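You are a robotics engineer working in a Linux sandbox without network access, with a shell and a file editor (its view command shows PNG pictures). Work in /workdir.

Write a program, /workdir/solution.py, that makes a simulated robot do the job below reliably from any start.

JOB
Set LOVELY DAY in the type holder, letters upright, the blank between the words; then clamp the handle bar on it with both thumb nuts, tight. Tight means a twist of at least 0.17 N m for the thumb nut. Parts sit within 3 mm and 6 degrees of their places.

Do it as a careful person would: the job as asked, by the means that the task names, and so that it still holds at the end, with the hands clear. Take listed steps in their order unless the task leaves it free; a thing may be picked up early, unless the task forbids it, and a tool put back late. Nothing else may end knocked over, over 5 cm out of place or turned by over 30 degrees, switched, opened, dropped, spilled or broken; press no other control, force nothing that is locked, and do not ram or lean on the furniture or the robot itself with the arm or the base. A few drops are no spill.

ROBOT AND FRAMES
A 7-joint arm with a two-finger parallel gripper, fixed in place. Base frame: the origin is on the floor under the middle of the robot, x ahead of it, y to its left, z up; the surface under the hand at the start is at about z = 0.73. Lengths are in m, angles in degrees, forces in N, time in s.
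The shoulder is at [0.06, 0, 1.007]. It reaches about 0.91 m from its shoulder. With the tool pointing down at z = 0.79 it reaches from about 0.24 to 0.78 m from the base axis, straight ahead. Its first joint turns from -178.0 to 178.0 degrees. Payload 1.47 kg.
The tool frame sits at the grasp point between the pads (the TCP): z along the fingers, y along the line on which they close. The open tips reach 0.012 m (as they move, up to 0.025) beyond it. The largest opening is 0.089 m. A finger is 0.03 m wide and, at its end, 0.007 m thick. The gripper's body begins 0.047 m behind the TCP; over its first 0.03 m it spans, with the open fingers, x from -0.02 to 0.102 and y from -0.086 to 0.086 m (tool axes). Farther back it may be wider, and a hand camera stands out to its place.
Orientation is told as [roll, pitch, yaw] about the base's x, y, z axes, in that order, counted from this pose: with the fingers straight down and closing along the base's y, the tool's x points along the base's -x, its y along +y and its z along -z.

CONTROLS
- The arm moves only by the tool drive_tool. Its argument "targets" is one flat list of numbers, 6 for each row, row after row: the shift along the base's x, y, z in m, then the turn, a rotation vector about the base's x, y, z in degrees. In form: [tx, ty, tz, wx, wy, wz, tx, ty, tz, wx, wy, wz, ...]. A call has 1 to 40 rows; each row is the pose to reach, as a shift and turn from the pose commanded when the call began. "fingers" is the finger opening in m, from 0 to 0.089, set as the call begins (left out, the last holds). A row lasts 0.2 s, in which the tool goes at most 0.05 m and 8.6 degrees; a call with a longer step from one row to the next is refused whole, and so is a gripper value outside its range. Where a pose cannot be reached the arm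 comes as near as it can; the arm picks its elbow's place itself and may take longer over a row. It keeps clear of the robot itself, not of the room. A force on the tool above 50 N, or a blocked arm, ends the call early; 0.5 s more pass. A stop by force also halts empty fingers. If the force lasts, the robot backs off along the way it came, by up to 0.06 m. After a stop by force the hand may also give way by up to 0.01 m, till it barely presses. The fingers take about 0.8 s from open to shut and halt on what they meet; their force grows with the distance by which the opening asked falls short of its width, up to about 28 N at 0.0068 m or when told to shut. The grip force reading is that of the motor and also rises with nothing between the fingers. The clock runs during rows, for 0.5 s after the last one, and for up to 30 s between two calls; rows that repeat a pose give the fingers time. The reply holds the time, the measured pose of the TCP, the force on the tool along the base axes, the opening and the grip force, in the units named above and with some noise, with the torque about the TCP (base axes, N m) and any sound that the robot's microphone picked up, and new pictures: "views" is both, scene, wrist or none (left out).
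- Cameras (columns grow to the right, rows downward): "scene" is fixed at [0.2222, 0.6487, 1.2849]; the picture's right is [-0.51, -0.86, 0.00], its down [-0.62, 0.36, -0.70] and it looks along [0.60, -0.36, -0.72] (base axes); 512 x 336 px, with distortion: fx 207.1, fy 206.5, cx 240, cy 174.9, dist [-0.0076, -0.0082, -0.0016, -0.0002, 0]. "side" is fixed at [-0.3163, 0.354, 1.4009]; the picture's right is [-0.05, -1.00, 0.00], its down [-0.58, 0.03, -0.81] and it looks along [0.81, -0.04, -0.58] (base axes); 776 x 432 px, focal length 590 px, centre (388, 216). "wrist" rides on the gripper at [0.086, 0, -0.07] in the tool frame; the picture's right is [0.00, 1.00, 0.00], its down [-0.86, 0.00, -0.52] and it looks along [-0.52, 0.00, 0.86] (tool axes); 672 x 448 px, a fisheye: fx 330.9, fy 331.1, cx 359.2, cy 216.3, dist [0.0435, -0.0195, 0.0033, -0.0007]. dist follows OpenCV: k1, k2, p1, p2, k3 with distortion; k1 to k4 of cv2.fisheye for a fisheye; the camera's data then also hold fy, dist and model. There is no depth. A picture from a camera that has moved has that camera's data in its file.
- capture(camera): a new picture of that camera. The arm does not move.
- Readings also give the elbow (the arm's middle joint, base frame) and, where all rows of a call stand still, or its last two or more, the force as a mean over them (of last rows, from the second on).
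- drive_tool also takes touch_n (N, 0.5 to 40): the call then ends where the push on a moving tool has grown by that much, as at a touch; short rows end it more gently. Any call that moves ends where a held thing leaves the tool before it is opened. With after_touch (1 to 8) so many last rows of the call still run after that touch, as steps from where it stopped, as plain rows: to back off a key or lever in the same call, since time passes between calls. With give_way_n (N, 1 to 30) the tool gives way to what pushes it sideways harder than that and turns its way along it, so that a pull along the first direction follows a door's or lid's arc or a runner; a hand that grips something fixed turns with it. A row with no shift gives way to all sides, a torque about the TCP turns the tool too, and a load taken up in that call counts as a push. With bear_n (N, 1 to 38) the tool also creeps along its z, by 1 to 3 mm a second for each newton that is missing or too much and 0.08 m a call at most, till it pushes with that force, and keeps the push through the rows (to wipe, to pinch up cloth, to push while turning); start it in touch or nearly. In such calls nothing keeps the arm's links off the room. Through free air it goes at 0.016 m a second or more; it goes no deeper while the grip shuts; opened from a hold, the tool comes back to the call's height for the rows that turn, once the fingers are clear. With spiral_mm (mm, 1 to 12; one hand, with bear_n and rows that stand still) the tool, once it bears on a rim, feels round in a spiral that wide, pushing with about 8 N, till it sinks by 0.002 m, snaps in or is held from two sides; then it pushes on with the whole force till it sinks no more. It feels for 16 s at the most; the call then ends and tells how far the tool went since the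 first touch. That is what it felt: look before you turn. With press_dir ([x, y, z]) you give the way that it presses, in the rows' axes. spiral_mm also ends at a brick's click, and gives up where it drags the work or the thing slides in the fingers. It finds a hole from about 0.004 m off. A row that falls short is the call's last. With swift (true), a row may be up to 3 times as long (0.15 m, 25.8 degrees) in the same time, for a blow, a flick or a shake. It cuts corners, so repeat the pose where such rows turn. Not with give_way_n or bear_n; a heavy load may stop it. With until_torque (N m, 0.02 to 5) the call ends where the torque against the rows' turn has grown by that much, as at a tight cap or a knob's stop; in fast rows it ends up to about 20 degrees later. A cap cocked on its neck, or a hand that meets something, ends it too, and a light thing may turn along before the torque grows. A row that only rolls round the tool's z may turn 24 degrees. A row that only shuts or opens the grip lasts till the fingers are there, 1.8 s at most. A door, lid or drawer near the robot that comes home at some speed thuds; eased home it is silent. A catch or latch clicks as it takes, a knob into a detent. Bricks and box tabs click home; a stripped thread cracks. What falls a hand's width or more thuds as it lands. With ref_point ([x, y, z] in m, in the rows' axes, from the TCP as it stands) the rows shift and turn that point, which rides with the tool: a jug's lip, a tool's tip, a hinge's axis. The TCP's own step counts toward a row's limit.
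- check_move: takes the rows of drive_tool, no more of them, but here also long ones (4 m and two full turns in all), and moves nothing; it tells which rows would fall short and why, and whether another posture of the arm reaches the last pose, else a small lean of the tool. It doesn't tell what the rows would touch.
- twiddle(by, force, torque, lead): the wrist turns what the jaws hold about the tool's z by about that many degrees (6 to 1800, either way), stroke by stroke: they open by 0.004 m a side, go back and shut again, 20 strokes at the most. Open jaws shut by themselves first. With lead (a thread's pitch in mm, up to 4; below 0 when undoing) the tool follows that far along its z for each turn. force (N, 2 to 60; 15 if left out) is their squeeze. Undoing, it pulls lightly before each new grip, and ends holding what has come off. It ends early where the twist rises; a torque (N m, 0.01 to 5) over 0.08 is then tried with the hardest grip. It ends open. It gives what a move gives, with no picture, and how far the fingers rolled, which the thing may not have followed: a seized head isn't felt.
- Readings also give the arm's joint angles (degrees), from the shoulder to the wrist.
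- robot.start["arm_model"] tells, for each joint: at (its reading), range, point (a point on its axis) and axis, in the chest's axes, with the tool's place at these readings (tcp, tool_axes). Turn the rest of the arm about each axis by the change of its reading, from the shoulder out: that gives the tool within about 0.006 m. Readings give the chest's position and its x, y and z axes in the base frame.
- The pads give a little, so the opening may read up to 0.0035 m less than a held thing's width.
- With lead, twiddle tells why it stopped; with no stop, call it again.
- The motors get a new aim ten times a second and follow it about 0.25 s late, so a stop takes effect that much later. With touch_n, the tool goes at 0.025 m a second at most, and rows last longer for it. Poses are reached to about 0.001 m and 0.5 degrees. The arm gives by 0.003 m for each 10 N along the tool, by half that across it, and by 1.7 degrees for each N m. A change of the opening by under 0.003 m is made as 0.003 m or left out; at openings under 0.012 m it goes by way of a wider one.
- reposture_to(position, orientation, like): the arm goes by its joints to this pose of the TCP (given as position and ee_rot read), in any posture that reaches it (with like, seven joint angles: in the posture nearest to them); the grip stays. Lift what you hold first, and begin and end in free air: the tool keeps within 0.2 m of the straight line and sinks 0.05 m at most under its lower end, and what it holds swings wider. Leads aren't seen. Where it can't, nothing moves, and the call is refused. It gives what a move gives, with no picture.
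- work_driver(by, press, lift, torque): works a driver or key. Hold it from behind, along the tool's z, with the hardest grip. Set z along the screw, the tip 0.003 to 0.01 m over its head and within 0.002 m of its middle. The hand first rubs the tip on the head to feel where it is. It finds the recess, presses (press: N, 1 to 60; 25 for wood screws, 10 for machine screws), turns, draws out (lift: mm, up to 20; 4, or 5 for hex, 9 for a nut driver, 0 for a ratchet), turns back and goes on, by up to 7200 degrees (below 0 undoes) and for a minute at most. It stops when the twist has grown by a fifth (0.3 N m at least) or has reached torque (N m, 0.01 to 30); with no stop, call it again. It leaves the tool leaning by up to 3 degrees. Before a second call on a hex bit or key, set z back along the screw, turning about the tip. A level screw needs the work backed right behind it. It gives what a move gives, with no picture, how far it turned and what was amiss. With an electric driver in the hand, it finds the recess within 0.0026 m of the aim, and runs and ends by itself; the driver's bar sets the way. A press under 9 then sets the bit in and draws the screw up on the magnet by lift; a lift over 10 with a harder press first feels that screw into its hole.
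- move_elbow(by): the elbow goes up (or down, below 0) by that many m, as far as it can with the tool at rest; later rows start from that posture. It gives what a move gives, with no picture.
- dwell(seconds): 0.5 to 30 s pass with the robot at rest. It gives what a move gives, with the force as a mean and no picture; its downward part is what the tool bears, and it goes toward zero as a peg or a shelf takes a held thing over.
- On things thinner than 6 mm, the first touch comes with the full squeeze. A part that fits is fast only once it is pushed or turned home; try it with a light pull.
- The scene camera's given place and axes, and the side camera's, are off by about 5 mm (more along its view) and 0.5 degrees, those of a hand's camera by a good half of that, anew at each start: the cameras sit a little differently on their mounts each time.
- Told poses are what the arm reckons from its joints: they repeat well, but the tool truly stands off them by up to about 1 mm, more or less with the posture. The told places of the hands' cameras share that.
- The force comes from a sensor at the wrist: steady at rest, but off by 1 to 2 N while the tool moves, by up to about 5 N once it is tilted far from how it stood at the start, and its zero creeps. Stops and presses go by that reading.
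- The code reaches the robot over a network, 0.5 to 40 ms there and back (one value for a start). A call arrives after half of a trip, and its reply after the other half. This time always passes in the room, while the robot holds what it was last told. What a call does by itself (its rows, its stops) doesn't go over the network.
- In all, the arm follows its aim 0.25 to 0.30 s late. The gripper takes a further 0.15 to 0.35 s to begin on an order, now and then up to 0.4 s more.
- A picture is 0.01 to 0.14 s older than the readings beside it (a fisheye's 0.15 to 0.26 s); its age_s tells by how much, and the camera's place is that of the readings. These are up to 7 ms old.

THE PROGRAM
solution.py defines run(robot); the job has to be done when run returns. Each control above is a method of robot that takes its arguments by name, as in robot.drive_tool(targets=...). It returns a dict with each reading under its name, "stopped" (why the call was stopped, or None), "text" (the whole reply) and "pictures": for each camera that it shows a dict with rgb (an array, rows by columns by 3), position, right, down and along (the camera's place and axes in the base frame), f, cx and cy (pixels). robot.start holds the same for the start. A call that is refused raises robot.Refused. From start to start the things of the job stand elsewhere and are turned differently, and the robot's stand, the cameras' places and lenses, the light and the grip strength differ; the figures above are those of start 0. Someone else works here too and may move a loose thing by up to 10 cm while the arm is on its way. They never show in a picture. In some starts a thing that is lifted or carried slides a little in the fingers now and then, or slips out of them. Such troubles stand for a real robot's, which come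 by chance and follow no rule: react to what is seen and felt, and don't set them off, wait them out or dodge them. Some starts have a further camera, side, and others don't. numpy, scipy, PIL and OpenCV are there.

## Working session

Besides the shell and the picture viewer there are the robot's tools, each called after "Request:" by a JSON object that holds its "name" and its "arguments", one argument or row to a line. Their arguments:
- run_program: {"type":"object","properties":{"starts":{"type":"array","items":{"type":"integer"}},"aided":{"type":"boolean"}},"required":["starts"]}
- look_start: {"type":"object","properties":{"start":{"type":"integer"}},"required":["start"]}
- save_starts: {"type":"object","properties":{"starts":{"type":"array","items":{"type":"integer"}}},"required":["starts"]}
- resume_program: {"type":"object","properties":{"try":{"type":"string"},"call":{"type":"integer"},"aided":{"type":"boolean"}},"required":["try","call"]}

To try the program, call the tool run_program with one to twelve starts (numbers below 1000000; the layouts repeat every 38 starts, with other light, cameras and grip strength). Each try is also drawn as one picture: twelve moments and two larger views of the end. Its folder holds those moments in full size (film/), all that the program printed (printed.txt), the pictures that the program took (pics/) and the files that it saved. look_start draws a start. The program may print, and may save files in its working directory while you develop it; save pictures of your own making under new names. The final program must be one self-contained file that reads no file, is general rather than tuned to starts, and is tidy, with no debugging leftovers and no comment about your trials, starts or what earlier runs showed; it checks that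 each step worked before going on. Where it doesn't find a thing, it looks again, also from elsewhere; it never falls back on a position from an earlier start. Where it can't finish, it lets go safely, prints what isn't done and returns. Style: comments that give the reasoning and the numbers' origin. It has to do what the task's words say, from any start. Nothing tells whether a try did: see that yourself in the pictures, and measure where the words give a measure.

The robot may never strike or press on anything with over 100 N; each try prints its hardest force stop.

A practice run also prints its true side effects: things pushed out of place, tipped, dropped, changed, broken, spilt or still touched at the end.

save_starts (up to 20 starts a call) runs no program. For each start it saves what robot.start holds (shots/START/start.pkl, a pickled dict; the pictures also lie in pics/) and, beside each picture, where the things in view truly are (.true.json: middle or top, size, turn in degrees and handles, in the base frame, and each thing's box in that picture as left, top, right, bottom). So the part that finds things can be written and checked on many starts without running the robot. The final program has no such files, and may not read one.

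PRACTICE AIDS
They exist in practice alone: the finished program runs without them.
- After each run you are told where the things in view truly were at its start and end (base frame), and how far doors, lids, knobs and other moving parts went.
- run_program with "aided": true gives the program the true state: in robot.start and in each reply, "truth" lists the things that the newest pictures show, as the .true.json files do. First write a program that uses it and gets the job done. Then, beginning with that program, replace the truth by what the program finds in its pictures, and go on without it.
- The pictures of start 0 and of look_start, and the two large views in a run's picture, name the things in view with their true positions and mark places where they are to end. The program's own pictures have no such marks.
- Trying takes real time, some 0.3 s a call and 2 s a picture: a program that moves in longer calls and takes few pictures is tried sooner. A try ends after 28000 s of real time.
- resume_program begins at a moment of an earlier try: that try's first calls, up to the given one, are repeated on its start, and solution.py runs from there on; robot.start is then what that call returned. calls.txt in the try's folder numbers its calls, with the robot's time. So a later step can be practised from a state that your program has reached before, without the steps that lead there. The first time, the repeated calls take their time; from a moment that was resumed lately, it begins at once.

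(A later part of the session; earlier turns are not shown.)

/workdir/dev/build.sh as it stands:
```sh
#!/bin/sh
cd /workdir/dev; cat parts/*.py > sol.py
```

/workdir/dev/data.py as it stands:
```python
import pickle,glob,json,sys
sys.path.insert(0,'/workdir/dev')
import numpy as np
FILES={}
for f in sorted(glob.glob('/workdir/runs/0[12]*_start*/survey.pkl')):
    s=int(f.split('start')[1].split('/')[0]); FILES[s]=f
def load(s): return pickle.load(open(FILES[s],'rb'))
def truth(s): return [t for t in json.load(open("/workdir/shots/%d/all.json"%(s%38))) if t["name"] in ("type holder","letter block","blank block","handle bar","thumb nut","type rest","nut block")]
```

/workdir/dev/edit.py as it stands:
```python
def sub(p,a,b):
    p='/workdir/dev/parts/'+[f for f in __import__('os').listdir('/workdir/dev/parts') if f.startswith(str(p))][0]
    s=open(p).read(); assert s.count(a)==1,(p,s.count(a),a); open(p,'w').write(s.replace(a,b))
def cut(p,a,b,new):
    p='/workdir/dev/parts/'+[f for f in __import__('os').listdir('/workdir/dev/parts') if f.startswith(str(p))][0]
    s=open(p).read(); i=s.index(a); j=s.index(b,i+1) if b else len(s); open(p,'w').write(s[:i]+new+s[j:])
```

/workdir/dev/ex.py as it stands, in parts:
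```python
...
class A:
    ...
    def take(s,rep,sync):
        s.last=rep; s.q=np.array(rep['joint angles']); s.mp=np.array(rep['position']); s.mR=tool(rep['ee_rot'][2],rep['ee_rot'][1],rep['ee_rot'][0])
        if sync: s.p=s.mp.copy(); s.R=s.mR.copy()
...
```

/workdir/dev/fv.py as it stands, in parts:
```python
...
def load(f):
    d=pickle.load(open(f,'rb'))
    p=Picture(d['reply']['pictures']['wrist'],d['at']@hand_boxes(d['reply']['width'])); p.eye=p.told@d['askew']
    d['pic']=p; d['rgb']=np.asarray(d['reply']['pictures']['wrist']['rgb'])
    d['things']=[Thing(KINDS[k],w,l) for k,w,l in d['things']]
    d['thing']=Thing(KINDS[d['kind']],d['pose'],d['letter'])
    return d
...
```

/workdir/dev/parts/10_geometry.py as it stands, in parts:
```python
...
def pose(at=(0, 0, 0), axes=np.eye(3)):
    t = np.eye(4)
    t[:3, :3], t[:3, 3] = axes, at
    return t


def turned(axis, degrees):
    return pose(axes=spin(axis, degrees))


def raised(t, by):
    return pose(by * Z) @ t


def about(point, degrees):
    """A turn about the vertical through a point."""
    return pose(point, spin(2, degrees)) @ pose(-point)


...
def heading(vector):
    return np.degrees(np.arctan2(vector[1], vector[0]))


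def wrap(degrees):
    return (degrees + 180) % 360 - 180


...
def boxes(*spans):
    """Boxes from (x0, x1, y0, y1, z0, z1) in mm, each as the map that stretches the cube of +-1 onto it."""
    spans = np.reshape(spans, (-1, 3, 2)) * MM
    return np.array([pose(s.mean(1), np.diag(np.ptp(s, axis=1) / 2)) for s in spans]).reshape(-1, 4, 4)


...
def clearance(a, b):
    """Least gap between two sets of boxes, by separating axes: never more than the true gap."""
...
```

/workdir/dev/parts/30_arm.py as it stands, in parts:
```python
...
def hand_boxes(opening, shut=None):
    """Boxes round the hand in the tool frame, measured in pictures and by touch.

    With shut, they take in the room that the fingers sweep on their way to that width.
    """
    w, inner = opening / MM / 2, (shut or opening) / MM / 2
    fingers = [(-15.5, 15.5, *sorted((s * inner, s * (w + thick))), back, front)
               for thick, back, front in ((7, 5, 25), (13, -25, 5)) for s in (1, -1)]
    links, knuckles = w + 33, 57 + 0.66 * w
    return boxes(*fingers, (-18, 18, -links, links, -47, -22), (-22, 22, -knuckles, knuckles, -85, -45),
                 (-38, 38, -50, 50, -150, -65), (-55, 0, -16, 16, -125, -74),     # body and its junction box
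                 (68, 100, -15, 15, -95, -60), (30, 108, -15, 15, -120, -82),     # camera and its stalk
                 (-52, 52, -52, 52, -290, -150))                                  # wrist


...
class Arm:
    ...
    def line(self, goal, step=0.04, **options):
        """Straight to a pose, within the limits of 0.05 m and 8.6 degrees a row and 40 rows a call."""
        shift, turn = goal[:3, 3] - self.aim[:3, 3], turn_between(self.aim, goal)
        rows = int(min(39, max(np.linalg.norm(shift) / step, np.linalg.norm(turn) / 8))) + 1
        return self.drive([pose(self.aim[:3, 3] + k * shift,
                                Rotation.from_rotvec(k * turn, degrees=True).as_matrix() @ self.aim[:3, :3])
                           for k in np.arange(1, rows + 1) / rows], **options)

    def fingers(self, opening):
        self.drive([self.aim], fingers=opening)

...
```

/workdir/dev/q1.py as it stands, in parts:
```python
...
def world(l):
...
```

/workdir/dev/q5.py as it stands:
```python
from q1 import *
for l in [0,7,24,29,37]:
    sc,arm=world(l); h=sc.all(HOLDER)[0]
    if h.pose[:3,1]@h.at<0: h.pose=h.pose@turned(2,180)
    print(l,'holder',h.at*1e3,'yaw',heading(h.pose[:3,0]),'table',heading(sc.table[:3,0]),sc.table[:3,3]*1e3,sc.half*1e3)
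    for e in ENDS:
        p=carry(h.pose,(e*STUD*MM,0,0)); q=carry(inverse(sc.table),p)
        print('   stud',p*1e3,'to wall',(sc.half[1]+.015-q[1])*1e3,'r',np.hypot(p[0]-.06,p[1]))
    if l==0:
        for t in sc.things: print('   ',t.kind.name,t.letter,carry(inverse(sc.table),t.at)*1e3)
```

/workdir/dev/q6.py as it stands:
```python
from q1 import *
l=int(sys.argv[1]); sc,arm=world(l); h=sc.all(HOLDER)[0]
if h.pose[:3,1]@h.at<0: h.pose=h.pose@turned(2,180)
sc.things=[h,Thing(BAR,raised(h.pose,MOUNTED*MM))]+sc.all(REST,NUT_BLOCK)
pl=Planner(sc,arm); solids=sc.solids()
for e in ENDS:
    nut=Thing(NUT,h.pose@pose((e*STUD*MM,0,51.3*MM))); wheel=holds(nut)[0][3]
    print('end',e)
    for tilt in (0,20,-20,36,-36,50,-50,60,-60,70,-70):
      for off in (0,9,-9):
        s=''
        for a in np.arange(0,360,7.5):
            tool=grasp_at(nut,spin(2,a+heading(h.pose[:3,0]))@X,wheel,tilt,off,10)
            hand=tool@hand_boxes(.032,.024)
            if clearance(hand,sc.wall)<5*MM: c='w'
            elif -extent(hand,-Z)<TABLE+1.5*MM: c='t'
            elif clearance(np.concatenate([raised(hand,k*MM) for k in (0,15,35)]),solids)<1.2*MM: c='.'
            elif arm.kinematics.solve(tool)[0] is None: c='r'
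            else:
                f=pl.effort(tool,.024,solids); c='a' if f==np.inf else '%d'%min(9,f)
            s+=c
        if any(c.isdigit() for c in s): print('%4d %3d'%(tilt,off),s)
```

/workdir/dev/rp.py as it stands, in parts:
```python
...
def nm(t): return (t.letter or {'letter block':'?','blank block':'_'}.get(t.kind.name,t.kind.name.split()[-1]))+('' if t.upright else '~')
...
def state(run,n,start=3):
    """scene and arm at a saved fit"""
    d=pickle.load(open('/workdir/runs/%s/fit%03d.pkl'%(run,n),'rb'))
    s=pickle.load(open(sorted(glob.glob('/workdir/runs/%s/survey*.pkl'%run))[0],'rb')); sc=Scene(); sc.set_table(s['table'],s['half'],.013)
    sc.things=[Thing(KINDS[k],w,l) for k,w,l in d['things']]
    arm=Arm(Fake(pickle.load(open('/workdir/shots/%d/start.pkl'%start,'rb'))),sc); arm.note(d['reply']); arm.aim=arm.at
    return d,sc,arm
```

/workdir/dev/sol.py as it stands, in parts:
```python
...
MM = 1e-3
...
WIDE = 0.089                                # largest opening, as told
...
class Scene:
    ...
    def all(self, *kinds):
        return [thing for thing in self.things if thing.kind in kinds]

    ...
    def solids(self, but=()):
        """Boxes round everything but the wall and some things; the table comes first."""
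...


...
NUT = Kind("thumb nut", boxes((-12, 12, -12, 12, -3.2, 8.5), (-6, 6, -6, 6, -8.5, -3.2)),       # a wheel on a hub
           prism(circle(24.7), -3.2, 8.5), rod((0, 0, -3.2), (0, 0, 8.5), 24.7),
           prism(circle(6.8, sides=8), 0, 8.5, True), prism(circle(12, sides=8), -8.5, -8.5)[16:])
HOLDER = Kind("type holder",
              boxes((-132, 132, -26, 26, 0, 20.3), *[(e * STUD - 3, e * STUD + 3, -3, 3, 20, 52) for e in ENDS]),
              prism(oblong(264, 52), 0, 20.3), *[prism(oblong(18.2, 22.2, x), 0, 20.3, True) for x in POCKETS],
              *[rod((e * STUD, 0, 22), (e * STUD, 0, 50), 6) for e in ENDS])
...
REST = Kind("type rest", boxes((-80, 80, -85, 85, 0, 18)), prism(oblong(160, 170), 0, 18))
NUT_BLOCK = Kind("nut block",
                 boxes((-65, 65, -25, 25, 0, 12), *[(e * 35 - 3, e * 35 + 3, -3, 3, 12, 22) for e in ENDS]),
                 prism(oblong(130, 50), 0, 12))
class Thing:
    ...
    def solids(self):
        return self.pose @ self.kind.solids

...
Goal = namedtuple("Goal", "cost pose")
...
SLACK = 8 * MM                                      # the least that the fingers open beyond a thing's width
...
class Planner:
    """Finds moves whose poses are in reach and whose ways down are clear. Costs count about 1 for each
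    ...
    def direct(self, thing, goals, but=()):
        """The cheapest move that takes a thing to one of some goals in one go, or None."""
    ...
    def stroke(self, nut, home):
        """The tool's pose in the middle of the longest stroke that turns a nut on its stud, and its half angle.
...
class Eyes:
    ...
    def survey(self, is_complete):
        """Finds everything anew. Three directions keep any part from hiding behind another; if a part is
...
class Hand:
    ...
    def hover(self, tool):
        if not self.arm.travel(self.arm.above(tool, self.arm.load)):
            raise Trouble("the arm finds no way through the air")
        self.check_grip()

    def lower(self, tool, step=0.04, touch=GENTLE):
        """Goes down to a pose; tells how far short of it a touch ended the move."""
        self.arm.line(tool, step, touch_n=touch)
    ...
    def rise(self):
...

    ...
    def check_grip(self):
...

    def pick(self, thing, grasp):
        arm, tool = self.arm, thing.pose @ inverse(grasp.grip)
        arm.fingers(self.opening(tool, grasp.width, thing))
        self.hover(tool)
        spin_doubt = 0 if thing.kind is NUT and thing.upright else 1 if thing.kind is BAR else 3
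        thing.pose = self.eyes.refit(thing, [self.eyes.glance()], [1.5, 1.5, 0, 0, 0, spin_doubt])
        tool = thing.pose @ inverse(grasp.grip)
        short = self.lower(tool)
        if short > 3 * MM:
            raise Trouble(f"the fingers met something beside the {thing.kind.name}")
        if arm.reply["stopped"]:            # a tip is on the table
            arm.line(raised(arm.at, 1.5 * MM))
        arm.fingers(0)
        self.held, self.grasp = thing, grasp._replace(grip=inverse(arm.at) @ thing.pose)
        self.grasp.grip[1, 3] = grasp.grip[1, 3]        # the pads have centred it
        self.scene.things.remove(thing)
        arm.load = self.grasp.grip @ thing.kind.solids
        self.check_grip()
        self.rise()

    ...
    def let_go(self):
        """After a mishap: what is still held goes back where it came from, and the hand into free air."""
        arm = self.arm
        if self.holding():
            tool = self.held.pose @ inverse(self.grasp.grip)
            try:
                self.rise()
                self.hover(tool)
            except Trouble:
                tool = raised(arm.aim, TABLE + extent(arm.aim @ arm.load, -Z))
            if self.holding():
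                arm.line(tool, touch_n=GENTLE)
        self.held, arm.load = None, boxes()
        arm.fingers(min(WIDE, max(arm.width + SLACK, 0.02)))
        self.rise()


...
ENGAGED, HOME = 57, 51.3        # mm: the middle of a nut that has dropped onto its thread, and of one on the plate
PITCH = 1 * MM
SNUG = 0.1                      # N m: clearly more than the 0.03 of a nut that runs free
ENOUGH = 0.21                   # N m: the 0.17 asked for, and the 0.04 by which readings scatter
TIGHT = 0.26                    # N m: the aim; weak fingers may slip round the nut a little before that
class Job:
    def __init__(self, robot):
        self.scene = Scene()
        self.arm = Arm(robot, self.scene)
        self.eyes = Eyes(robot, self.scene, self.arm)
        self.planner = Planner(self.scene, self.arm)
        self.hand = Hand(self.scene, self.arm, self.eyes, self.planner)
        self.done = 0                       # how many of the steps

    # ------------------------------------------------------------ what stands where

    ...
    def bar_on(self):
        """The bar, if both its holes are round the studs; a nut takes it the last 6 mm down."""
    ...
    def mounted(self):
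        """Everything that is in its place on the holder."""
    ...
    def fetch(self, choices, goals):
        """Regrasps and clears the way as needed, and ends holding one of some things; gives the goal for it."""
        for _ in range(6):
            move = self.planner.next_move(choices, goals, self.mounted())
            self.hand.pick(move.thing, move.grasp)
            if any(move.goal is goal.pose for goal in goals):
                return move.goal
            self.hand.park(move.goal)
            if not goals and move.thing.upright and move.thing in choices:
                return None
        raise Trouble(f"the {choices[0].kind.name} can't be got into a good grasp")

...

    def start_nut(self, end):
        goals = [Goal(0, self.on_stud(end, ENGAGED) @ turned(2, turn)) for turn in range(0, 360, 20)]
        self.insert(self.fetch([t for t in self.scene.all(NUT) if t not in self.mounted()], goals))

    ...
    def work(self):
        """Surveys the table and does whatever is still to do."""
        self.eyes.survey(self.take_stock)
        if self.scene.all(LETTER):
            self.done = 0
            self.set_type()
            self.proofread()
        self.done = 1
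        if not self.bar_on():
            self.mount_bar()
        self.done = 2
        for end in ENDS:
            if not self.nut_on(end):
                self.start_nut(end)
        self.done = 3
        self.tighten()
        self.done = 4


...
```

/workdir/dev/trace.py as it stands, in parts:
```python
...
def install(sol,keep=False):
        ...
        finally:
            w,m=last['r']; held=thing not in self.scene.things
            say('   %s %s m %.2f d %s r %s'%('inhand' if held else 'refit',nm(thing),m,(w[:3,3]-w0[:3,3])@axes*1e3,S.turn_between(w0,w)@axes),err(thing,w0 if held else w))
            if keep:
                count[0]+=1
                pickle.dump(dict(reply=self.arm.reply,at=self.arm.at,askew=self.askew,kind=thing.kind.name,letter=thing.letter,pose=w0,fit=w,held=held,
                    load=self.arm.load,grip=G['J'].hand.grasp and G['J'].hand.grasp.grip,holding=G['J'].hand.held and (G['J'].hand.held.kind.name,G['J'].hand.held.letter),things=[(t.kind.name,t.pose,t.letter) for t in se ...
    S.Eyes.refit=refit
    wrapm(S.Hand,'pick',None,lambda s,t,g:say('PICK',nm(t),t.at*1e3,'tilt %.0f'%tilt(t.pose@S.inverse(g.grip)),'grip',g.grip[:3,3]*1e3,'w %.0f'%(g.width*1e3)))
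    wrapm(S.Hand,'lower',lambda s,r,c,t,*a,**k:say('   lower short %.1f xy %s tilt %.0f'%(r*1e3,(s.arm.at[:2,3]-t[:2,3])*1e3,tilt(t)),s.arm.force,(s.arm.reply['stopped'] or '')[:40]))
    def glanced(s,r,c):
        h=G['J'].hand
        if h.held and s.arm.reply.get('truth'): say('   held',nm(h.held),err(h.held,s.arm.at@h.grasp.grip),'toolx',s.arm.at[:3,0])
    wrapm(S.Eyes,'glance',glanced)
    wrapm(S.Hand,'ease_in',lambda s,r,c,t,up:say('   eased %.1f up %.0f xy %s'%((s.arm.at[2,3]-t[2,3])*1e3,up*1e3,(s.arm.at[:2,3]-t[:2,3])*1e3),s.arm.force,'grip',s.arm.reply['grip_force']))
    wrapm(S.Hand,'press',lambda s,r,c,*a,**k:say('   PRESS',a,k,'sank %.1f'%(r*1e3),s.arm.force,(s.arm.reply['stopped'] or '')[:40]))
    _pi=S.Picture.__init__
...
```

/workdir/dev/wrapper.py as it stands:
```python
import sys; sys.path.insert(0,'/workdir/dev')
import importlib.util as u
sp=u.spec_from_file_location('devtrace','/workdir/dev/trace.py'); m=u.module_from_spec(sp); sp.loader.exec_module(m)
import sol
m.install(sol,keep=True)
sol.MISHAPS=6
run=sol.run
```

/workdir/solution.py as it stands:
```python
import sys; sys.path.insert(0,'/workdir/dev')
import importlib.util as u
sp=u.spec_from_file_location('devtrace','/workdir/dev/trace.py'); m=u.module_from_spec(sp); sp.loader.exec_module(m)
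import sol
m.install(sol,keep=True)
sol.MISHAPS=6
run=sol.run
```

```bash
cd /workdir/dev; export OMP_NUM_THREADS=1 OPENBLAS_NUM_THREADS=1; sed -i 's/if any(c.isdigit() for c in s): print/print/' q6.py; python q6.py 0
```

```text
end -1
   0   0 wwwwwwwwwwwwwwwwwwwwwwwwwwwwwwwwwwwwwwwwwwwwwwww
   0   9 wwwwwwwwwwwwwwwwwwwwwwwwwwwwwwwwwwwwwwwwwwwwwwww
   0  -9 wwwwwwwwwwwwwwwwwwwwwwwwwwwwwwwwwwwwwwwwwwwwwwww
  20   0 wwwwwwwwwwwwwwwwwwwwwwwwwwwwwwwwwwwwwwwwwwwwwwww
  20   9 wwwwwwwwwwwwwwwwwwwwwwwwwwwwwwwwwwwwwwwwwwwwwwww
  20  -9 wwwwww..wwwwwwwwwwwwwwwwwwwwwwwwwwwwwwww22wwwwww
 -20   0 wwwwwwwwwwwwwwwww..............wwwwwwwwwwwwwwwww
 -20   9 wwwwwwwwwwwwwwww21..............wwwwwwwwwwwwwwww
 -20  -9 wwwwwwwwwwwwwwwwww............wwwwwwwwwwwwwwwwww
  36   0 .........wwwwwwwwwwwwwwwwwwwwwwwwwwwwww.........
  36   9 ........wwwwwwwwwwwwwwwwwwwwwwwwwwwwwwww........
  36  -9 .........wwwwwwwwwwwwwwwwwwwwwwwwwwwwww.........
 -36   0 wwwwwwwwwwwwwww..................wwwwwwwwwwwwwww
 -36   9 wwwwwwwwwwwwwww..................wwwwwwwwwwwwwww
 -36  -9 wwwwwwwwwwwwwwww................wwwwwwwwwwwwwwww
  50   0 .........wwwwwwwwwwwwwwwwwwwwwwwwwwwww..........
  50   9 .........wwwwwwwwwwwwwwwwwwwwwwwwwwwwww.........
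  50  -9 ..........wwwwwwwwwwwwwwwwwwwwwwwwwwww..........
 -50   0 wwwwwwwwwwwwww...................wwwwwwwwwwwwwww
 -50   9 wwwwwwwwwwwwww....................wwwwwwwwwwwwww
 -50  -9 wwwwwwwwwwwwwww..................wwwwwwwwwwwwwww
  60   0 ..........wwwwwwwwwwwwwwwwwwwwwwwwwwww..........
  60   9 ..........wwwwwwwwwwwwwwwwwwwwwwwwwwww3.........
  60  -9 ..........wwwwwwwwwwwwwwwwwwwwwwwwwwww..........
 -60   0 wwwwwwwwwwwwww....................wwwwwwwwwwwwww
 -60   9 wwwwwwwwwwwwwwttttttttttttttttttttwwwwwwwwwwwwww
 -60  -9 wwwwwwwwwwwwww3...................wwwwwwwwwwwwww
  70   0 ..........wwwwwwwwwwwwwwwwwwwwwwwwwwww..........
  70   9 ..........wwwwwwwwwwwwwwwwwwwwwwwwwwww32........
  70  -9 ..........wwwwwwwwwwwwwwwwwwwwwwwwwwww..........
 -70   0 wwwwwwwwwwwwwwttttttttttttttttttttwwwwwwwwwwwwww
 -70   9 wwwwwwwwwwwwwwttttttttttttttttttttwwwwwwwwwwwwww
 -70  -9 wwwwwwwwwwwwwwttttttttttttttttttttwwwwwwwwwwwwww
end 1
   0   0 wwwwwwwwwwwwwwwwwwwwwwwwwwwwwwwwwwwwwwwwwwwwwwww
   0   9 wwwwwwwwwwwwwwwwwwwwwwwwwwwwwwwwwwwwwwwwwwwwwwww
   0  -9 wwwwwwwwwwwwwwwwwwwwwwwwwwwwwwwwwwwwwwwwwwwwwwww
  20   0 wwwwwwwwwwwwwwwwwwwwwwwwwwwwwwwwwwwwwwwwwwwwwwww
  20   9 wwwwwwwwwwwwwwwwwwwwwwwwwwwwwwwwwwwwwwwwwwwwwwww
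  20  -9 wwwwwwwwwwwwwwwwwwwwwwwwwwwwwwwwwwwwwwwwwwwwwwww
 -20   0 wwwwwwwwwwwwwwwwwwww........wwwwwwwwwwwwwwwwwwww
 -20   9 wwwwwwwwwwwwwwwwwww..........wwwwwwwwwwwwwwwwwww
 -20  -9 wwwwwwwwwwwwwwwwwwwww......wwwwwwwwwwwwwwwwwwwww
  36   0 wwwwwwwwwwwwwwwwwwwwwwwwwwwwwwwwwwwwwwwwwwwwwwww
  36   9 wwwwwwwwwwwwwwwwwwwwwwwwwwwwwwwwwwwwwwwwwwwwwwww
  36  -9 .......wwwwwwwwwwwwwwwwwwwwwwwwwwwwwwwwww.......
 -36   0 wwwwwwwwwwwwwwwwww............wwwwwwwwwwwwwwwwww
 -36   9 wwwwwwwwwwwwwwwww..............wwwwwwwwwwwwwwwww
 -36  -9 wwwwwwwwwwwwwwwwwww..........wwwwwwwwwwwwwwwwwww
  50   0 .......wwwwwwwwwwwwwwwwwwwwwwwwwwwwwwwwww.......
  50   9 .......wwwwwwwwwwwwwwwwwwwwwwwwwwwwwwwwww.......
  50  -9 .......wwwwwwwwwwwwwwwwwwwwwwwwwwwwwwwww........
 -50   0 wwwwwwwwwwwwwwwww..............wwwwwwwwwwwwwwwww
 -50   9 wwwwwwwwwwwwwwww...............wwwwwwwwwwwwwwwww
 -50  -9 wwwwwwwwwwwwwwwww..............wwwwwwwwwwwwwwwww
  60   0 ........wwwwwwwwwwwwwwwwwwwwwwwwwwwwwwww........
  60   9 .......wwwwwwwwwwwwwwwwwwwwwwwwwwwwwwwww........
  60  -9 ........wwwwwwwwwwwwwwwwwwwwwwwwwwwwwwww........
 -60   0 wwwwwwwwwwwwwwww................wwwwwwwwwwwwwwww
 -60   9 wwwwwwwwwwwwwwwwttttttttttttttttwwwwwwwwwwwwwwww
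 -60  -9 wwwwwwwwwwwwwwww...............wwwwwwwwwwwwwwwww
  70   0 ........wwwwwwwwwwwwwwwwwwwwwwwwwwwwwwww........
  70   9 ........wwwwwwwwwwwwwwwwwwwwwwwwwwwwwwww........
  70  -9 ........wwwwwwwwwwwwwwwwwwwwwwwwwwwwwwww........
 -70   0 wwwwwwwwwwwwwwwwttttttttttttttttwwwwwwwwwwwwwwww
 -70   9 wwwwwwwwwwwwwwwwttttttttttttttttwwwwwwwwwwwwwwww
 -70  -9 wwwwwwwwwwwwwwwwttttttttttttttttwwwwwwwwwwwwwwww
```

```bash
cd /workdir/dev; export OMP_NUM_THREADS=1 OPENBLAS_NUM_THREADS=1; cat > q7.py <<'E'
from q1 import *
def one(a):
    shift,turn=a
    sc,arm=world(0); h=sc.all(HOLDER)[0]
    if h.pose[:3,1]@h.at<0: h.pose=h.pose@turned(2,180)
    h.pose=pose(-shift*MM*sc.table[:3,1])@about(h.at,turn)@h.pose
    sc.things=[h,Thing(BAR,raised(h.pose,MOUNTED*MM))]+sc.all(REST,NUT_BLOCK)
    pl=Planner(sc,arm); out='%d %.1f'%a
    for e in ENDS:
        nut=Thing(NUT,h.pose@pose((e*STUD*MM,0,51.3*MM)))
        try:
            t,half=pl.stroke(nut,nut.pose); out+=' | wall %.0f tilt %.0f half %.0f'%(clearance(pose(nut.at)@boxes((0,.01,0,.01,0,.01)),sc.wall)*1e3,np.degrees(np.arccos(-t[2,2]-1e-9)),half)
        except Trouble: out+=' | none'
    return out
with mp.Pool(2) as p:
    for r in p.imap(one,[(s,t) for s in (25,30,35,40,45,50,70) for t in (0,-4.6)]): print(r,flush=True)
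E
python q7.py; grep -rh "side effect\|Side effect" ../runs/042_start127/printed.txt | head
```

```text
25 0.0 | wall 83 tilt 20 half 15 | none
25 -4.6 | none | none
30 0.0 | wall 88 tilt 20 half 15 | none
30 -4.6 | none | none
35 0.0 | wall 93 tilt 0 half 34 | wall 74 tilt 20 half 15
35 -4.6 | none | none
40 0.0 | wall 98 tilt 0 half 38 | wall 79 tilt 20 half 15
40 -4.6 | none | none
45 0.0 | wall 103 tilt 0 half 41 | wall 84 tilt 20 half 15
45 -4.6 | wall 93 tilt 0 half 30 | wall 93 tilt 0 half 30
50 0.0 | wall 108 tilt 0 half 45 | wall 89 tilt 20 half 15
50 -4.6 | wall 98 tilt 0 half 34 | wall 98 tilt 0 half 34
70 0.0 | wall 128 tilt 0 half 45 | wall 109 tilt 0 half 45
70 -4.6 | wall 118 tilt 0 half 45 | wall 118 tilt 0 half 45
```

```bash
cd /workdir/dev; export OMP_NUM_THREADS=1 OPENBLAS_NUM_THREADS=1; sed -n 1,60p ../runs/042_start139/trace.txt | cut -c1-200; grep -h -A2 "^ *[0-9]* PICK" ../runs/0{39,42}_start*/trace.txt | grep "lower short" | awk '{print $4}' | sort -n | uniq -c | tail -20
```

```text
   53 SURVEY 15 holder rest block bar O L L Y D V A E nut nut _ ?~
   53 PICK ? [244.2 409.1 739.9] tilt 36 grip [-2.6 -0.0 31.6] w 16
   89    refit ? m 0.64 d [0.2 0.7 0.0] r [ 0.0 -0.0  2.7] ERR [ 0.4  0.8 -0.1] yaw 1 tilt 90/93
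   92    lower short -0.2 xy [-0.1  0.2] tilt 36 [-0.2 -0.6  0.6] 
   95 PARK [ 28.3 614.2 746.8]
  101    held ? ERR [ 0.2 -0.7  0.5] yaw 0 tilt 3/0 toolx [0.0 0.6 0.8]
  105    lower short 2.0 xy [0.3 0.3] tilt 56 [-0.3 -0.5  0.9] stopped in row 2: the force on the tool 
  119    refit ? m 0.63 d [0.1 1.3 0.0] r [0.0 0.0 0.5] ERR [-0.6 -0.5 -0.2] yaw 0 tilt 0/0
  119 PICK L [131.8 539.5 746.7] tilt 0 grip [-0.0  0.0 30.8] w 20
  124    refit L m 0.99 d [-0.2  0.5  0.0] r [ 0.0  0.0 -0.2] ERR [-0.4 -0.0 -0.3] yaw -1 tilt 0/0
  126    lower short -0.5 xy [ 0.5 -0.3] tilt 0 [-0.1 -0.3  0.5] 
  132    held L ERR [0.2 0.6 2.3] yaw -0 tilt 0/0 toolx [ 0.0 -1.0  0.0]
  132    refit holder m 0.56 d [0.1 0.3 0.0] r [ 0.0  0.0 -0.0] ERR [-0.9 -0.7  0.0] yaw -0 tilt 0/0
  135    lower short 17.7 xy [-0.0  0.8] tilt 0 [ 0.3 -0.2  0.2] stopped in row 2: the force on the tool 
  137    PRESS (8,) {} sank 13.8 [0.0 2.0 1.3] 
  139    PRESS (8,) {} sank 0.7 [-1.0  0.8  7.0] 
  140    eased 2.2 up 0 xy [0.4 0.9] [-0.4  1.3  5.9] grip 27.6
  143    SHORT [-0.4 -1.0 -3.9] [-0.1 -0.0  0.1] {'views': 'wrist'} [ 49.2  19.7  -0.4 117.2  -0.1  43.2 137.0] []
  143    refit L m 0.98 d [0.1 0.1 0.0] r [0.0 0.0 0.0] ERR [-0.6  0.3 -0.2] yaw -0 tilt 0/0
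  143 PICK O [425.7 544.2 746.7] tilt 0 grip [ 6.0  0.0 30.8] w 20
  148    refit O m 0.98 d [0.1 0.4 0.0] r [ 0.0  0.0 -0.1] ERR [-0.2 -0.4 -0.3] yaw 0 tilt 0/0
  151    lower short 3.2 xy [0.2 0.7] tilt 0 [-0.2 -0.1  4.1] 
  151 LET GO 0.0279 None | the fingers met something beside the letter block
  202 SURVEY 15 holder rest block bar L O Y D L V Y A E nut nut _
  202 PICK O [425.6 544.2 746.7] tilt 0 grip [ 6.0 -0.0 30.8] w 20
  238    refit O m 0.98 d [0.1 0.5 0.0] r [ 0.0  0.0 -0.1] ERR [-0.4 -0.2 -0.3] yaw 0 tilt 0/0
  240    lower short 3.0 xy [0.3 0.8] tilt 0 [ 0.1 -0.2  3.9] 
  240 LET GO 0.036 None | the fingers met something beside the letter block
  293 SURVEY 15 holder rest block bar Y L O D L Y V A E nut nut _
  293 PICK O [425.6 544.3 746.7] tilt 0 grip [ 6.0  0.0 30.8] w 20
  328    refit O m 0.98 d [0.1 0.3 0.0] r [ 0.0  0.0 -0.1] ERR [-0.3 -0.4 -0.3] yaw -0 tilt 0/0
  331    lower short -0.7 xy [-0.2 -0.4] tilt 0 [ 0.6 -0.4  0.6] 
  339    held O ERR [ 0.6 -0.4 -0.2] yaw 1 tilt 1/0 toolx [-0.0  1.0 -0.0]
  339    refit holder m 0.80 d [ 0.1 -0.4  0.0] r [ 0.0  0.0 -0.2] ERR [-1.1 -1.2  0.0] yaw -0 tilt 0/0
  342    lower short 1.2 xy [0.0 0.7] tilt 0 [1.5 1.6 1.7] 
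  342    eased 0.2 up 0 xy [0.0 0.7] [1.5 1.6 1.7] grip 28.0
  346    refit O m 0.98 d [-0.2  0.2  0.0] r [0.0 0.0 0.0] ERR [-0.2 -0.0 -0.2] yaw 1 tilt 0/0
  346 PICK V [389.7 515.4 746.7] tilt 0 grip [ 6.0  0.0 30.8] w 20
  349    refit V m 0.98 d [ 0.3 -0.1  0.0] r [ 0.0  0.0 -0.2] ERR [-0.0 -0.7 -0.3] yaw 0 tilt 0/0
  352    lower short 0.1 xy [-0.4  0.1] tilt 0 [ 0.5 -0.7  0.5] 
  357    held V ERR [ 0.3 -0.3  0.0] yaw 1 tilt 1/0 toolx [-0.0  1.0 -0.0]
  357    refit holder m 0.87 d [-0.4  0.0  0.0] r [ 0.0  0.0 -0.0] ERR [-1.4 -1.2  0.0] yaw -0 tilt 0/0
  361    lower short 0.9 xy [0.3 0.1] tilt 0 [ 0.6 -0.5  1.0] stopped in row 2: the force on the tool 
  361    eased -0.1 up 0 xy [0.3 0.1] [ 0.6 -0.5  1.0] grip 28.1
  364    refit V m 0.98 d [0.4 0.0 0.0] r [0.0 0.0 0.0] ERR [-0.4 -0.1 -0.2] yaw 1 tilt 0/0
  364 PICK E [543.4 501.5 746.7] tilt 12 grip [-4.4 -0.0 35.5] w 20
  372    refit E m 0.96 d [0.4 0.3 0.0] r [ 0.0  0.0 -0.0] ERR [-0.2 -0.2 -0.3] yaw -0 tilt 0/0
  375    lower short -0.0 xy [-0.1  0.0] tilt 12 [ 0.3 -1.2  0.4] 
  381    held E ERR [ 0.4 -0.3  0.0] yaw -0 tilt 0/0 toolx [ 0.0 -1.0 -0.2]
  381    refit holder m 0.75 d [0.9 0.4 0.0] r [0.0 0.0 0.2] ERR [-0.6 -0.8  0.0] yaw -0 tilt 0/0
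  385    lower short 1.1 xy [-0.1 -0.1] tilt 12 [ 0.3 -1.1  2.1] 
  385    eased 0.1 up 0 xy [-0.1 -0.1] [ 0.3 -1.1  2.1] grip 28.0
  388    refit E m 0.97 d [-0.2  0.2  0.0] r [0.0 0.0 0.0] ERR [ 0.3  0.4 -0.2] yaw -0 tilt 0/0
  388 PICK L [312.0 697.0 746.7] tilt 12 grip [ 8.3  0.0 32.0] w 20
  398    refit L m 0.98 d [0.1 0.0 0.0] r [0.0 0.0 0.0] ERR [ 0.1 -1.0 -0.3] yaw -0 tilt 0/0
  400    lower short -0.0 xy [0.2 0.1] tilt 12 [ 0.4 -0.8  0.3] 
  407    held L ERR [0.0 0.1 0.4] yaw 0 tilt 0/0 toolx [-0.0  1.0 -0.2]
  407    refit holder m 0.89 d [-0.3 -0.4  0.0] r [0.0 0.0 0.1] ERR [-0.8 -1.2  0.0] yaw -0 tilt 0/0
  410    lower short 1.0 xy [-0.2  0.7] tilt 12 [1.8 1.1 1.0] 
  410    eased 9.0 up 9 xy [-0.2  0.7] [1.8 1.1 1.0] grip 27.6
      2 -0.9
      4 -0.8
      6 -0.7
     16 -0.6
     16 -0.5
     26 -0.4
     30 -0.3
     51 -0.2
     46 -0.1
      8 -0.0
     38 0.0
     29 0.1
     30 0.2
      9 0.3
     11 0.4
      5 0.5
      3 0.6
      3 0.7
      1 3.0
      1 3.2
```

```bash
cd /workdir/dev; export OMP_NUM_THREADS=1 OPENBLAS_NUM_THREADS=1; python - <<'E'
from rp import *
import os
for n in (6,7,8,9,10,11):
    if not os.path.exists('/workdir/runs/042_start139/fit%03d.pkl'%n): continue
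    d,sc,arm=state('042_start139',n)
    print(n,d['kind'],d['letter'],d['at'][:3,3]*1e3,d['at'][:3,0],d['reply']['joint angles'],d['reply']['width'],d['reply']['contact_force'])
d,sc,arm=state('042_start139',7)
for t in sc.things: print(nm(t),t.at*1e3,heading(t.pose[:3,0]))
Image.fromarray(np.uint8(d['reply']['pictures']['wrist']['rgb'])).save('/tmp/a.png')
E
```

```text
6 letter block L [399.3 386.7 821.2] [ 0.03 -1.    0.  ] [49.2, 19.7, -0.4, 117.2, -0.1, 43.2, 137.0] 0.036 [0.2, -0.3, 0.4]
7 letter block O [421.3 548.5 824.8] [ 0.62 -0.79  0.  ] [56.9, 45.4, -0.4, 74.5, 0.3, 60.2, 108.5] 0.0279 [-0.1, -0.4, 0.7]
9 letter block O [422.1 548.7 824.9] [ 0.62 -0.78 -0.  ] [57.4, 45.6, -1.3, 74.2, 1.2, 60.4, 107.5] 0.036 [0.5, -0.7, 0.4]
11 letter block O [421.5 548.3 825.2] [ 0.62 -0.78 -0.  ] [57.4, 45.3, -1.3, 74.7, 1.3, 60.0, 107.5] 0.0357 [0.4, -0.8, 0.3]
holder [402.11 297.31 730.  ] -88.21252138488991
rest [280.46 551.93 730.  ] -46.13550250923698
block [512.   131.33 730.  ] 26.160082668464135
bar [516.92 407.8  730.  ] -43.317085396407876
O [425.69 544.2  746.75] 128.15046731350307
L [312.13 697.11 746.75] 30.683264057944253
Y [214.91 453.52 746.75] 137.43383432429883
D [129.85 470.7  746.75] -178.81603590354825
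V [396.21 520.73 746.75] -58.55749230570338
A [256.34 358.57 746.75] 8.986088091221367
E [543.51 501.42 746.75] -110.13035930874365
nut [718.41 209.5  738.5 ] -164.3899738088388
nut [458.03 117.5  750.69] 94.15703587083395
_ [205.95 647.79 745.04] -44.584196000336114
Y [ 28.34 615.58 746.75] -179.93201682097538
L [399.3  387.26 747.75] -88.21252138488991
```

View /tmp/a.png

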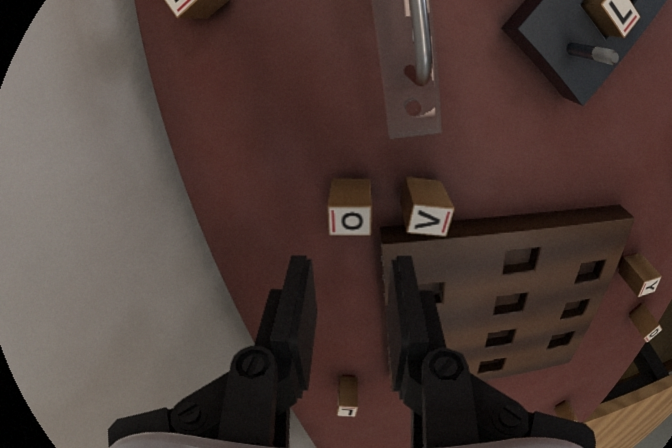

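```bash
cd /workdir/dev; export OMP_NUM_THREADS=1 OPENBLAS_NUM_THREADS=1; python - <<'E'
from rp import *
for n in (7,9,11):
    d,sc,arm=state('042_start139',n)
    print([t for t in d['reply']['truth'] if t['name'] in('type rest','nut block')], [(nm(t),t.at*1e3,heading(t.pose[:3,0])) for t in sc.things if t.kind is REST or t.letter=='V'])
import glob
s=set()
for f in glob.glob('/workdir/shots/*/pics/*.true.json')[:30]:
    j=json.load(open(f))
    for t in (j if isinstance(j,list) else j.get('things',[])):
        if t['name'] in ('type rest','nut block','type holder','handle bar'): s.add((t['name'],tuple(t.get('size',())),t.get('centre',[0,0,0])[2]))
print(s)
E
```

```text
[{'name': 'type rest', 'centre': [0.281, 0.552, 0.739], 'size': [0.16, 0.17, 0.018], 'yaw': -46.0, 'tilt': 0, 'foot_top_z': [0.73, 0.748]}, {'name': 'nut block', 'centre': [0.513, 0.132, 0.741], 'size': [0.05, 0.13, 0.022], 'yaw': -64.0, 'tilt': 0, 'foot_top_z': [0.73, 0.752]}] [('rest', array([280.46, 551.93, 730.  ]), np.float64(-46.13550250923698)), ('V', array([396.21, 520.73, 746.75]), np.float64(-58.55749230570338))]
[{'name': 'type rest', 'centre': [0.281, 0.552, 0.739], 'size': [0.16, 0.17, 0.018], 'yaw': -46.0, 'tilt': 0, 'foot_top_z': [0.73, 0.748]}, {'name': 'nut block', 'centre': [0.513, 0.132, 0.741], 'size': [0.05, 0.13, 0.022], 'yaw': -64.0, 'tilt': 0, 'foot_top_z': [0.73, 0.752]}] [('rest', array([280.4 , 551.81, 730.  ]), np.float64(-46.270498688156074)), ('V', array([394.01, 518.84, 746.75]), np.float64(-58.81377907573118))]
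[{'name': 'type rest', 'centre': [0.281, 0.552, 0.739], 'size': [0.16, 0.17, 0.018], 'yaw': -46.0, 'tilt': 0, 'foot_top_z': [0.73, 0.748]}, {'name': 'nut block', 'centre': [0.513, 0.132, 0.741], 'size': [0.05, 0.13, 0.022], 'yaw': -64.0, 'tilt': 0, 'foot_top_z': [0.73, 0.752]}] [('rest', array([280.25, 551.73, 730.  ]), np.float64(-46.16374979647819)), ('V', array([389.66, 515.4 , 746.75]), np.float64(-60.50190256047095))]
{('nut block', (0.05, 0.13, 0.022), 0.741), ('type holder', (0.264, 0.052, 0.052), 0.756), ('type rest', (0.16, 0.17, 0.018), 0.739), ('handle bar', (0.264, 0.026, 0.055), 0.757)}
```

```bash
cd /workdir/dev; export OMP_NUM_THREADS=1 OPENBLAS_NUM_THREADS=1; python - <<'E'
from edit import *
sub(30,"for thick, back, front in ((7, 5, 25), (13, -25, 5))","for thick, back, front in ((7, 18, 25), (13, -25, 18))")
sub(70,"""        arm.fingers(min(WIDE, max(arm.width + SLACK, 0.02)))
""","""        if arm.reply["grip_force"] > 5:     # fingers that are open already could only push something over
            arm.fingers(min(WIDE, max(arm.width + SLACK, 0.02)))
""")
sub(70,'''    def pick(self, thing, grasp):
        arm, tool''','''    def take(self, thing, grasp):
        arm, tool''')
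sub(70,"""        self.check_grip()
        self.rise()

    def release""","""        self.check_grip()

    def release""")
sub(80,"""            self.hand.pick(move.thing, move.grasp)
""","""            self.hand.take(move.thing, move.grasp)
            self.hand.rise()
""")
sub(80,"""    def start_nut(self, end):
""",'''    def draw_out(self):
        """Beside the wall the hand has no room for the nuts. So the holder is drawn out by the bar's grip,
        once only and by less than the 5 cm allowed, and turned a little toward the line of the wall."""
        scene, arm, hand, holder, bar = self.scene, self.arm, self.hand, self.holder, self.bar_on()
        askew = wrap(2 * heading(holder.pose[:3, 0] @ scene.table[:3, :3])) / 2
        change = pose(-45 * MM * scene.table[:3, 1]) @ about(holder.at, np.clip(-askew, -6, 6))
        for thing in scene.all(NUT, NUT_BLOCK, REST):
            if thing not in self.mounted() and clearance(change @ holder.solids, thing.solids) < 5 * MM:
                if thing.kind is not NUT:
                    return
                self.fetch([thing], [])
        move = self.planner.direct(bar, [Goal(0, change @ bar.pose)])
        if move:
            hand.take(bar, move.grasp)
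            self.drawn_out = True
            arm.line(change @ arm.aim, step=3 * MM, touch_n=15)
            for thing in self.mounted() + [holder]:
                thing.pose = change @ thing.pose
            hand.release(change @ bar.pose)
            self.eyes.survey(self.take_stock)

    def start_nut(self, end):
''')
sub(80,"""        self.done = 2
""","""        self.done = 2
        if clearance(self.holder.solids[1:], self.scene.wall) < ELBOW_ROOM and not self.drawn_out:
            self.draw_out()
""")
sub(80,"""        self.done = 0                       # how many of the steps
""","""        self.done = 0                       # how many of the steps
        self.drawn_out = False              # whether the holder has been moved away from the wall
""")
sub(80,"""PITCH = 1 * MM
""","""PITCH = 1 * MM
ELBOW_ROOM = 75 * MM            # what the hand needs between a stud and the wall
""")
E
sed -i "s/wrapm(S.Hand,'pick'/wrapm(S.Hand,'take'/" trace.py; sh build.sh; sed -i 's/    for l in \[0,7,24,29,37\]/XX/' q5.py; python - <<'E'
from q1 import *
for l in range(38):
    sc,arm=world(l); print(l,round(clearance(sc.all(HOLDER)[0].solids[1:],sc.wall)*1e3),end='; ')
E
python q1.py | cut -c1-200
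```

```text
0 36; 1 240; 2 227; 3 201; 4 317; 5 212; 6 231; 7 219; 8 358; 9 155; 10 191; 11 239; 12 211; 13 230; 14 178; 15 258; 16 211; 17 211; 18 212; 19 230; 20 241; 21 192; 22 180; 23 221; 24 186; 25 217; 26 359; 27 348; 28 236; 29 365; 30 252; 31 209; 32 170; 33 227; 34 247; 35 169; 36 358; 37 160; 0 62s L(54/54 c19 +12) O(12/12 c10 +12) V(12/12 c10 +12) E(12/12 c10 +12) L(12/12 c9 +12) Y(12/12 c9 +12) _(12/12 c9 +12) D>park(12/12 c0) D(12/12 c9 +12) A(12/12 c9 +12) TROUBLE no way was found to m
1 7s
2 4s
3 5s V(12/12 c6 +9) _(12/12 c3) D(12/12 c5 +9) stroke(0,34)
4 5s V(12/12 c9 +12) Y(12/12 c5) stroke(0,38)
5 6s L(12/12 c8 +12) nut(24/24 c4)
6 4s V(12/12 c4)
7 21s ?>park(36/54 c8) ?>park(36/54 c9) O(12/12 c9 +12) Y(12/12 c4) bar(18/18 c4) stroke(20,19)
8 4s L(12/12 c4) Y(12/12 c3) stroke(0,41)
9 5s E(12/12 c9 +12) A(12/12 c5 +9)
10 8s V(12/12 c6 +9) L(12/12 c4) _(12/12 c4) Y>park(12/12 c2) nut>park(54/36 c15)
11 5s V(12/12 c7 +9) L(12/12 c4) Y(12/12 c5 +9)
12 5s O(12/12 c3) L(12/12 c4)
13 8s ?>park(0/0 c1) ?>park(36/54 c7) nut(24/24 c3)
14 12s BLOCKER handle bar>park(12/12 c2) ?>park(0/0 c1) ?>park(36/54 c6) O(12/12 c7 +9) L(54/54 c22 +12)
15 5s O(12/12 c3) V(12/12 c3) _>park(36/54 c6)
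16 5s L(24/24 c8 +9) _(12/12 c7 +12) Y(12/12 c4) nut(24/24 c5) stroke(0,38)
17 7s
18 6s O(12/12 c10 +12) V(12/12 c6 +9) Y(12/12 c7 +9)
19 6s Y(12/12 c6 +9) A(12/12 c6 +9) Y(45/45 c13 +9)
20 9s ?>park(12/12 c1) ?>park(36/54 c7) O(12/12 c3) L(0/0 c4) Y(24/24 c8 +9)
21 5s ?>park(36/54 c6) O(12/12 c11 +12) Y(12/12 c6 +9) stroke(0,38)
22 6s E(24/24 c8 +9) L(12/12 c6 +9) Y(12/12 c7 +9)
23 5s E(0/0 c3) L(0/0 c4) bar(18/18 c4)
24 12s V(12/12 c8 +12) L(12/12 c4) A(24/24 c9 +9) stroke(20,19)
25 6s ?>park(36/54 c7) O(0/0 c7 +12) E(12/12 c3) L(12/12 c5 +9)
26 6s E(12/12 c5) D(12/12 c8 +12) Y(12/12 c5 +9) stroke(0,41)
27 6s _(12/12 c3)
28 5s O(24/24 c9 +9) Y(12/12 c4)
29 8s stroke(0,22) stroke(50,19)
30 5s ?>park(36/54 c6) O(12/12 c4) D(12/12 c8 +12) A(12/12 c5 +9)
31 5s V(12/12 c4) A(12/12 c5) Y(36/36 c9)
32 4s O(24/24 c8 +9) E(12/12 c6 +9)
33 6s ?>park(16/46 c2) D(12/12 c7 +12) nut(12/12 c4)
34 6s L(12/12 c3) O(12/12 c9 +12) L(12/12 c8 +12) D(24/24 c8 +9) Y(12/12 c4)
35 7s ?>park(36/54 c7) O(24/24 c11 +12) V(0/0 c3) L(0/0 c4) Y(12/12 c7 +9) nut(24/24 c4)
36 5s O(12/12 c6 +9) L(12/12 c7 +9) A(12/12 c9 +12) stroke(0,34)
37 6s V(12/12 c4) L(12/12 c5 +9) Y(12/12 c6 +9) stroke(20,19)
```

```bash
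cd /workdir/dev; export OMP_NUM_THREADS=1 OPENBLAS_NUM_THREADS=1; python - <<'E'
from edit import *
sub(30,"""    fingers = [(-15.5, 15.5, *sorted((s * inner, s * (w + thick))), back, front)
               for thick, back, front in ((7, 18, 25), (13, -25, 18)) for s in (1, -1)]
""","""    fingers = [(-wide, wide, *sorted((s * inner, s * (w + thick))), back, front) for s in (1, -1)
               for wide, thick, back, front in ((15.5, 7, 5, 25), (9, 12.5, 5, 18), (15.5, 13, -25, 5))]    # tip, rib, root
""")
sub(80,"ELBOW_ROOM = 75 * MM            # what","ELBOW_ROOM = 85 * MM            # what")
E
sh build.sh; python q1.py 0 7 10 14 19 22 25 33 35| cut -c1-300
```

```text
0 33s L(36/36 c8) O(12/12 c10 +12) V(12/12 c10 +12) E(12/12 c10 +12) L(12/12 c9 +12) Y(12/12 c9 +12) _(12/12 c9 +12) D>park(12/12 c0) D(12/12 c9 +12) A(12/12 c9 +12) Y(12/12 c9 +12) bar(36/36 c6) nut(24/24 c7) TROUBLE there is no room to turn a thumb nut
7 25s ?>park(36/54 c8) ?>park(36/54 c9) O(12/12 c9 +12) Y(12/12 c4) bar(18/18 c4) stroke(20,19)
10 8s V(12/12 c6 +9) L(12/12 c4) _(12/12 c4) Y(12/12 c8 +12) nut>park(54/36 c15)
14 9s ?>park(12/12 c2) ?>park(36/54 c7) O(12/12 c7 +9) L>park(24/24 c4)
19 6s Y(12/12 c6 +9) A(12/12 c6 +9) Y(12/12 c8 +12)
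22 6s E(24/24 c8 +9) Y(12/12 c7 +9)
25 6s ?>park(36/54 c7) O(0/0 c7 +12) E(12/12 c3) L(12/12 c5 +9)
33 6s ?>park(16/46 c2) D(12/12 c7 +12) nut(12/12 c4)
35 8s ?>park(36/54 c7) O(24/24 c11 +12) V(0/0 c3) L(0/0 c4) Y(12/12 c7 +9) nut(24/24 c4)
```

```bash
cd /workdir; cp dev/wrapper.py solution.py
```

```text
(no output)
```

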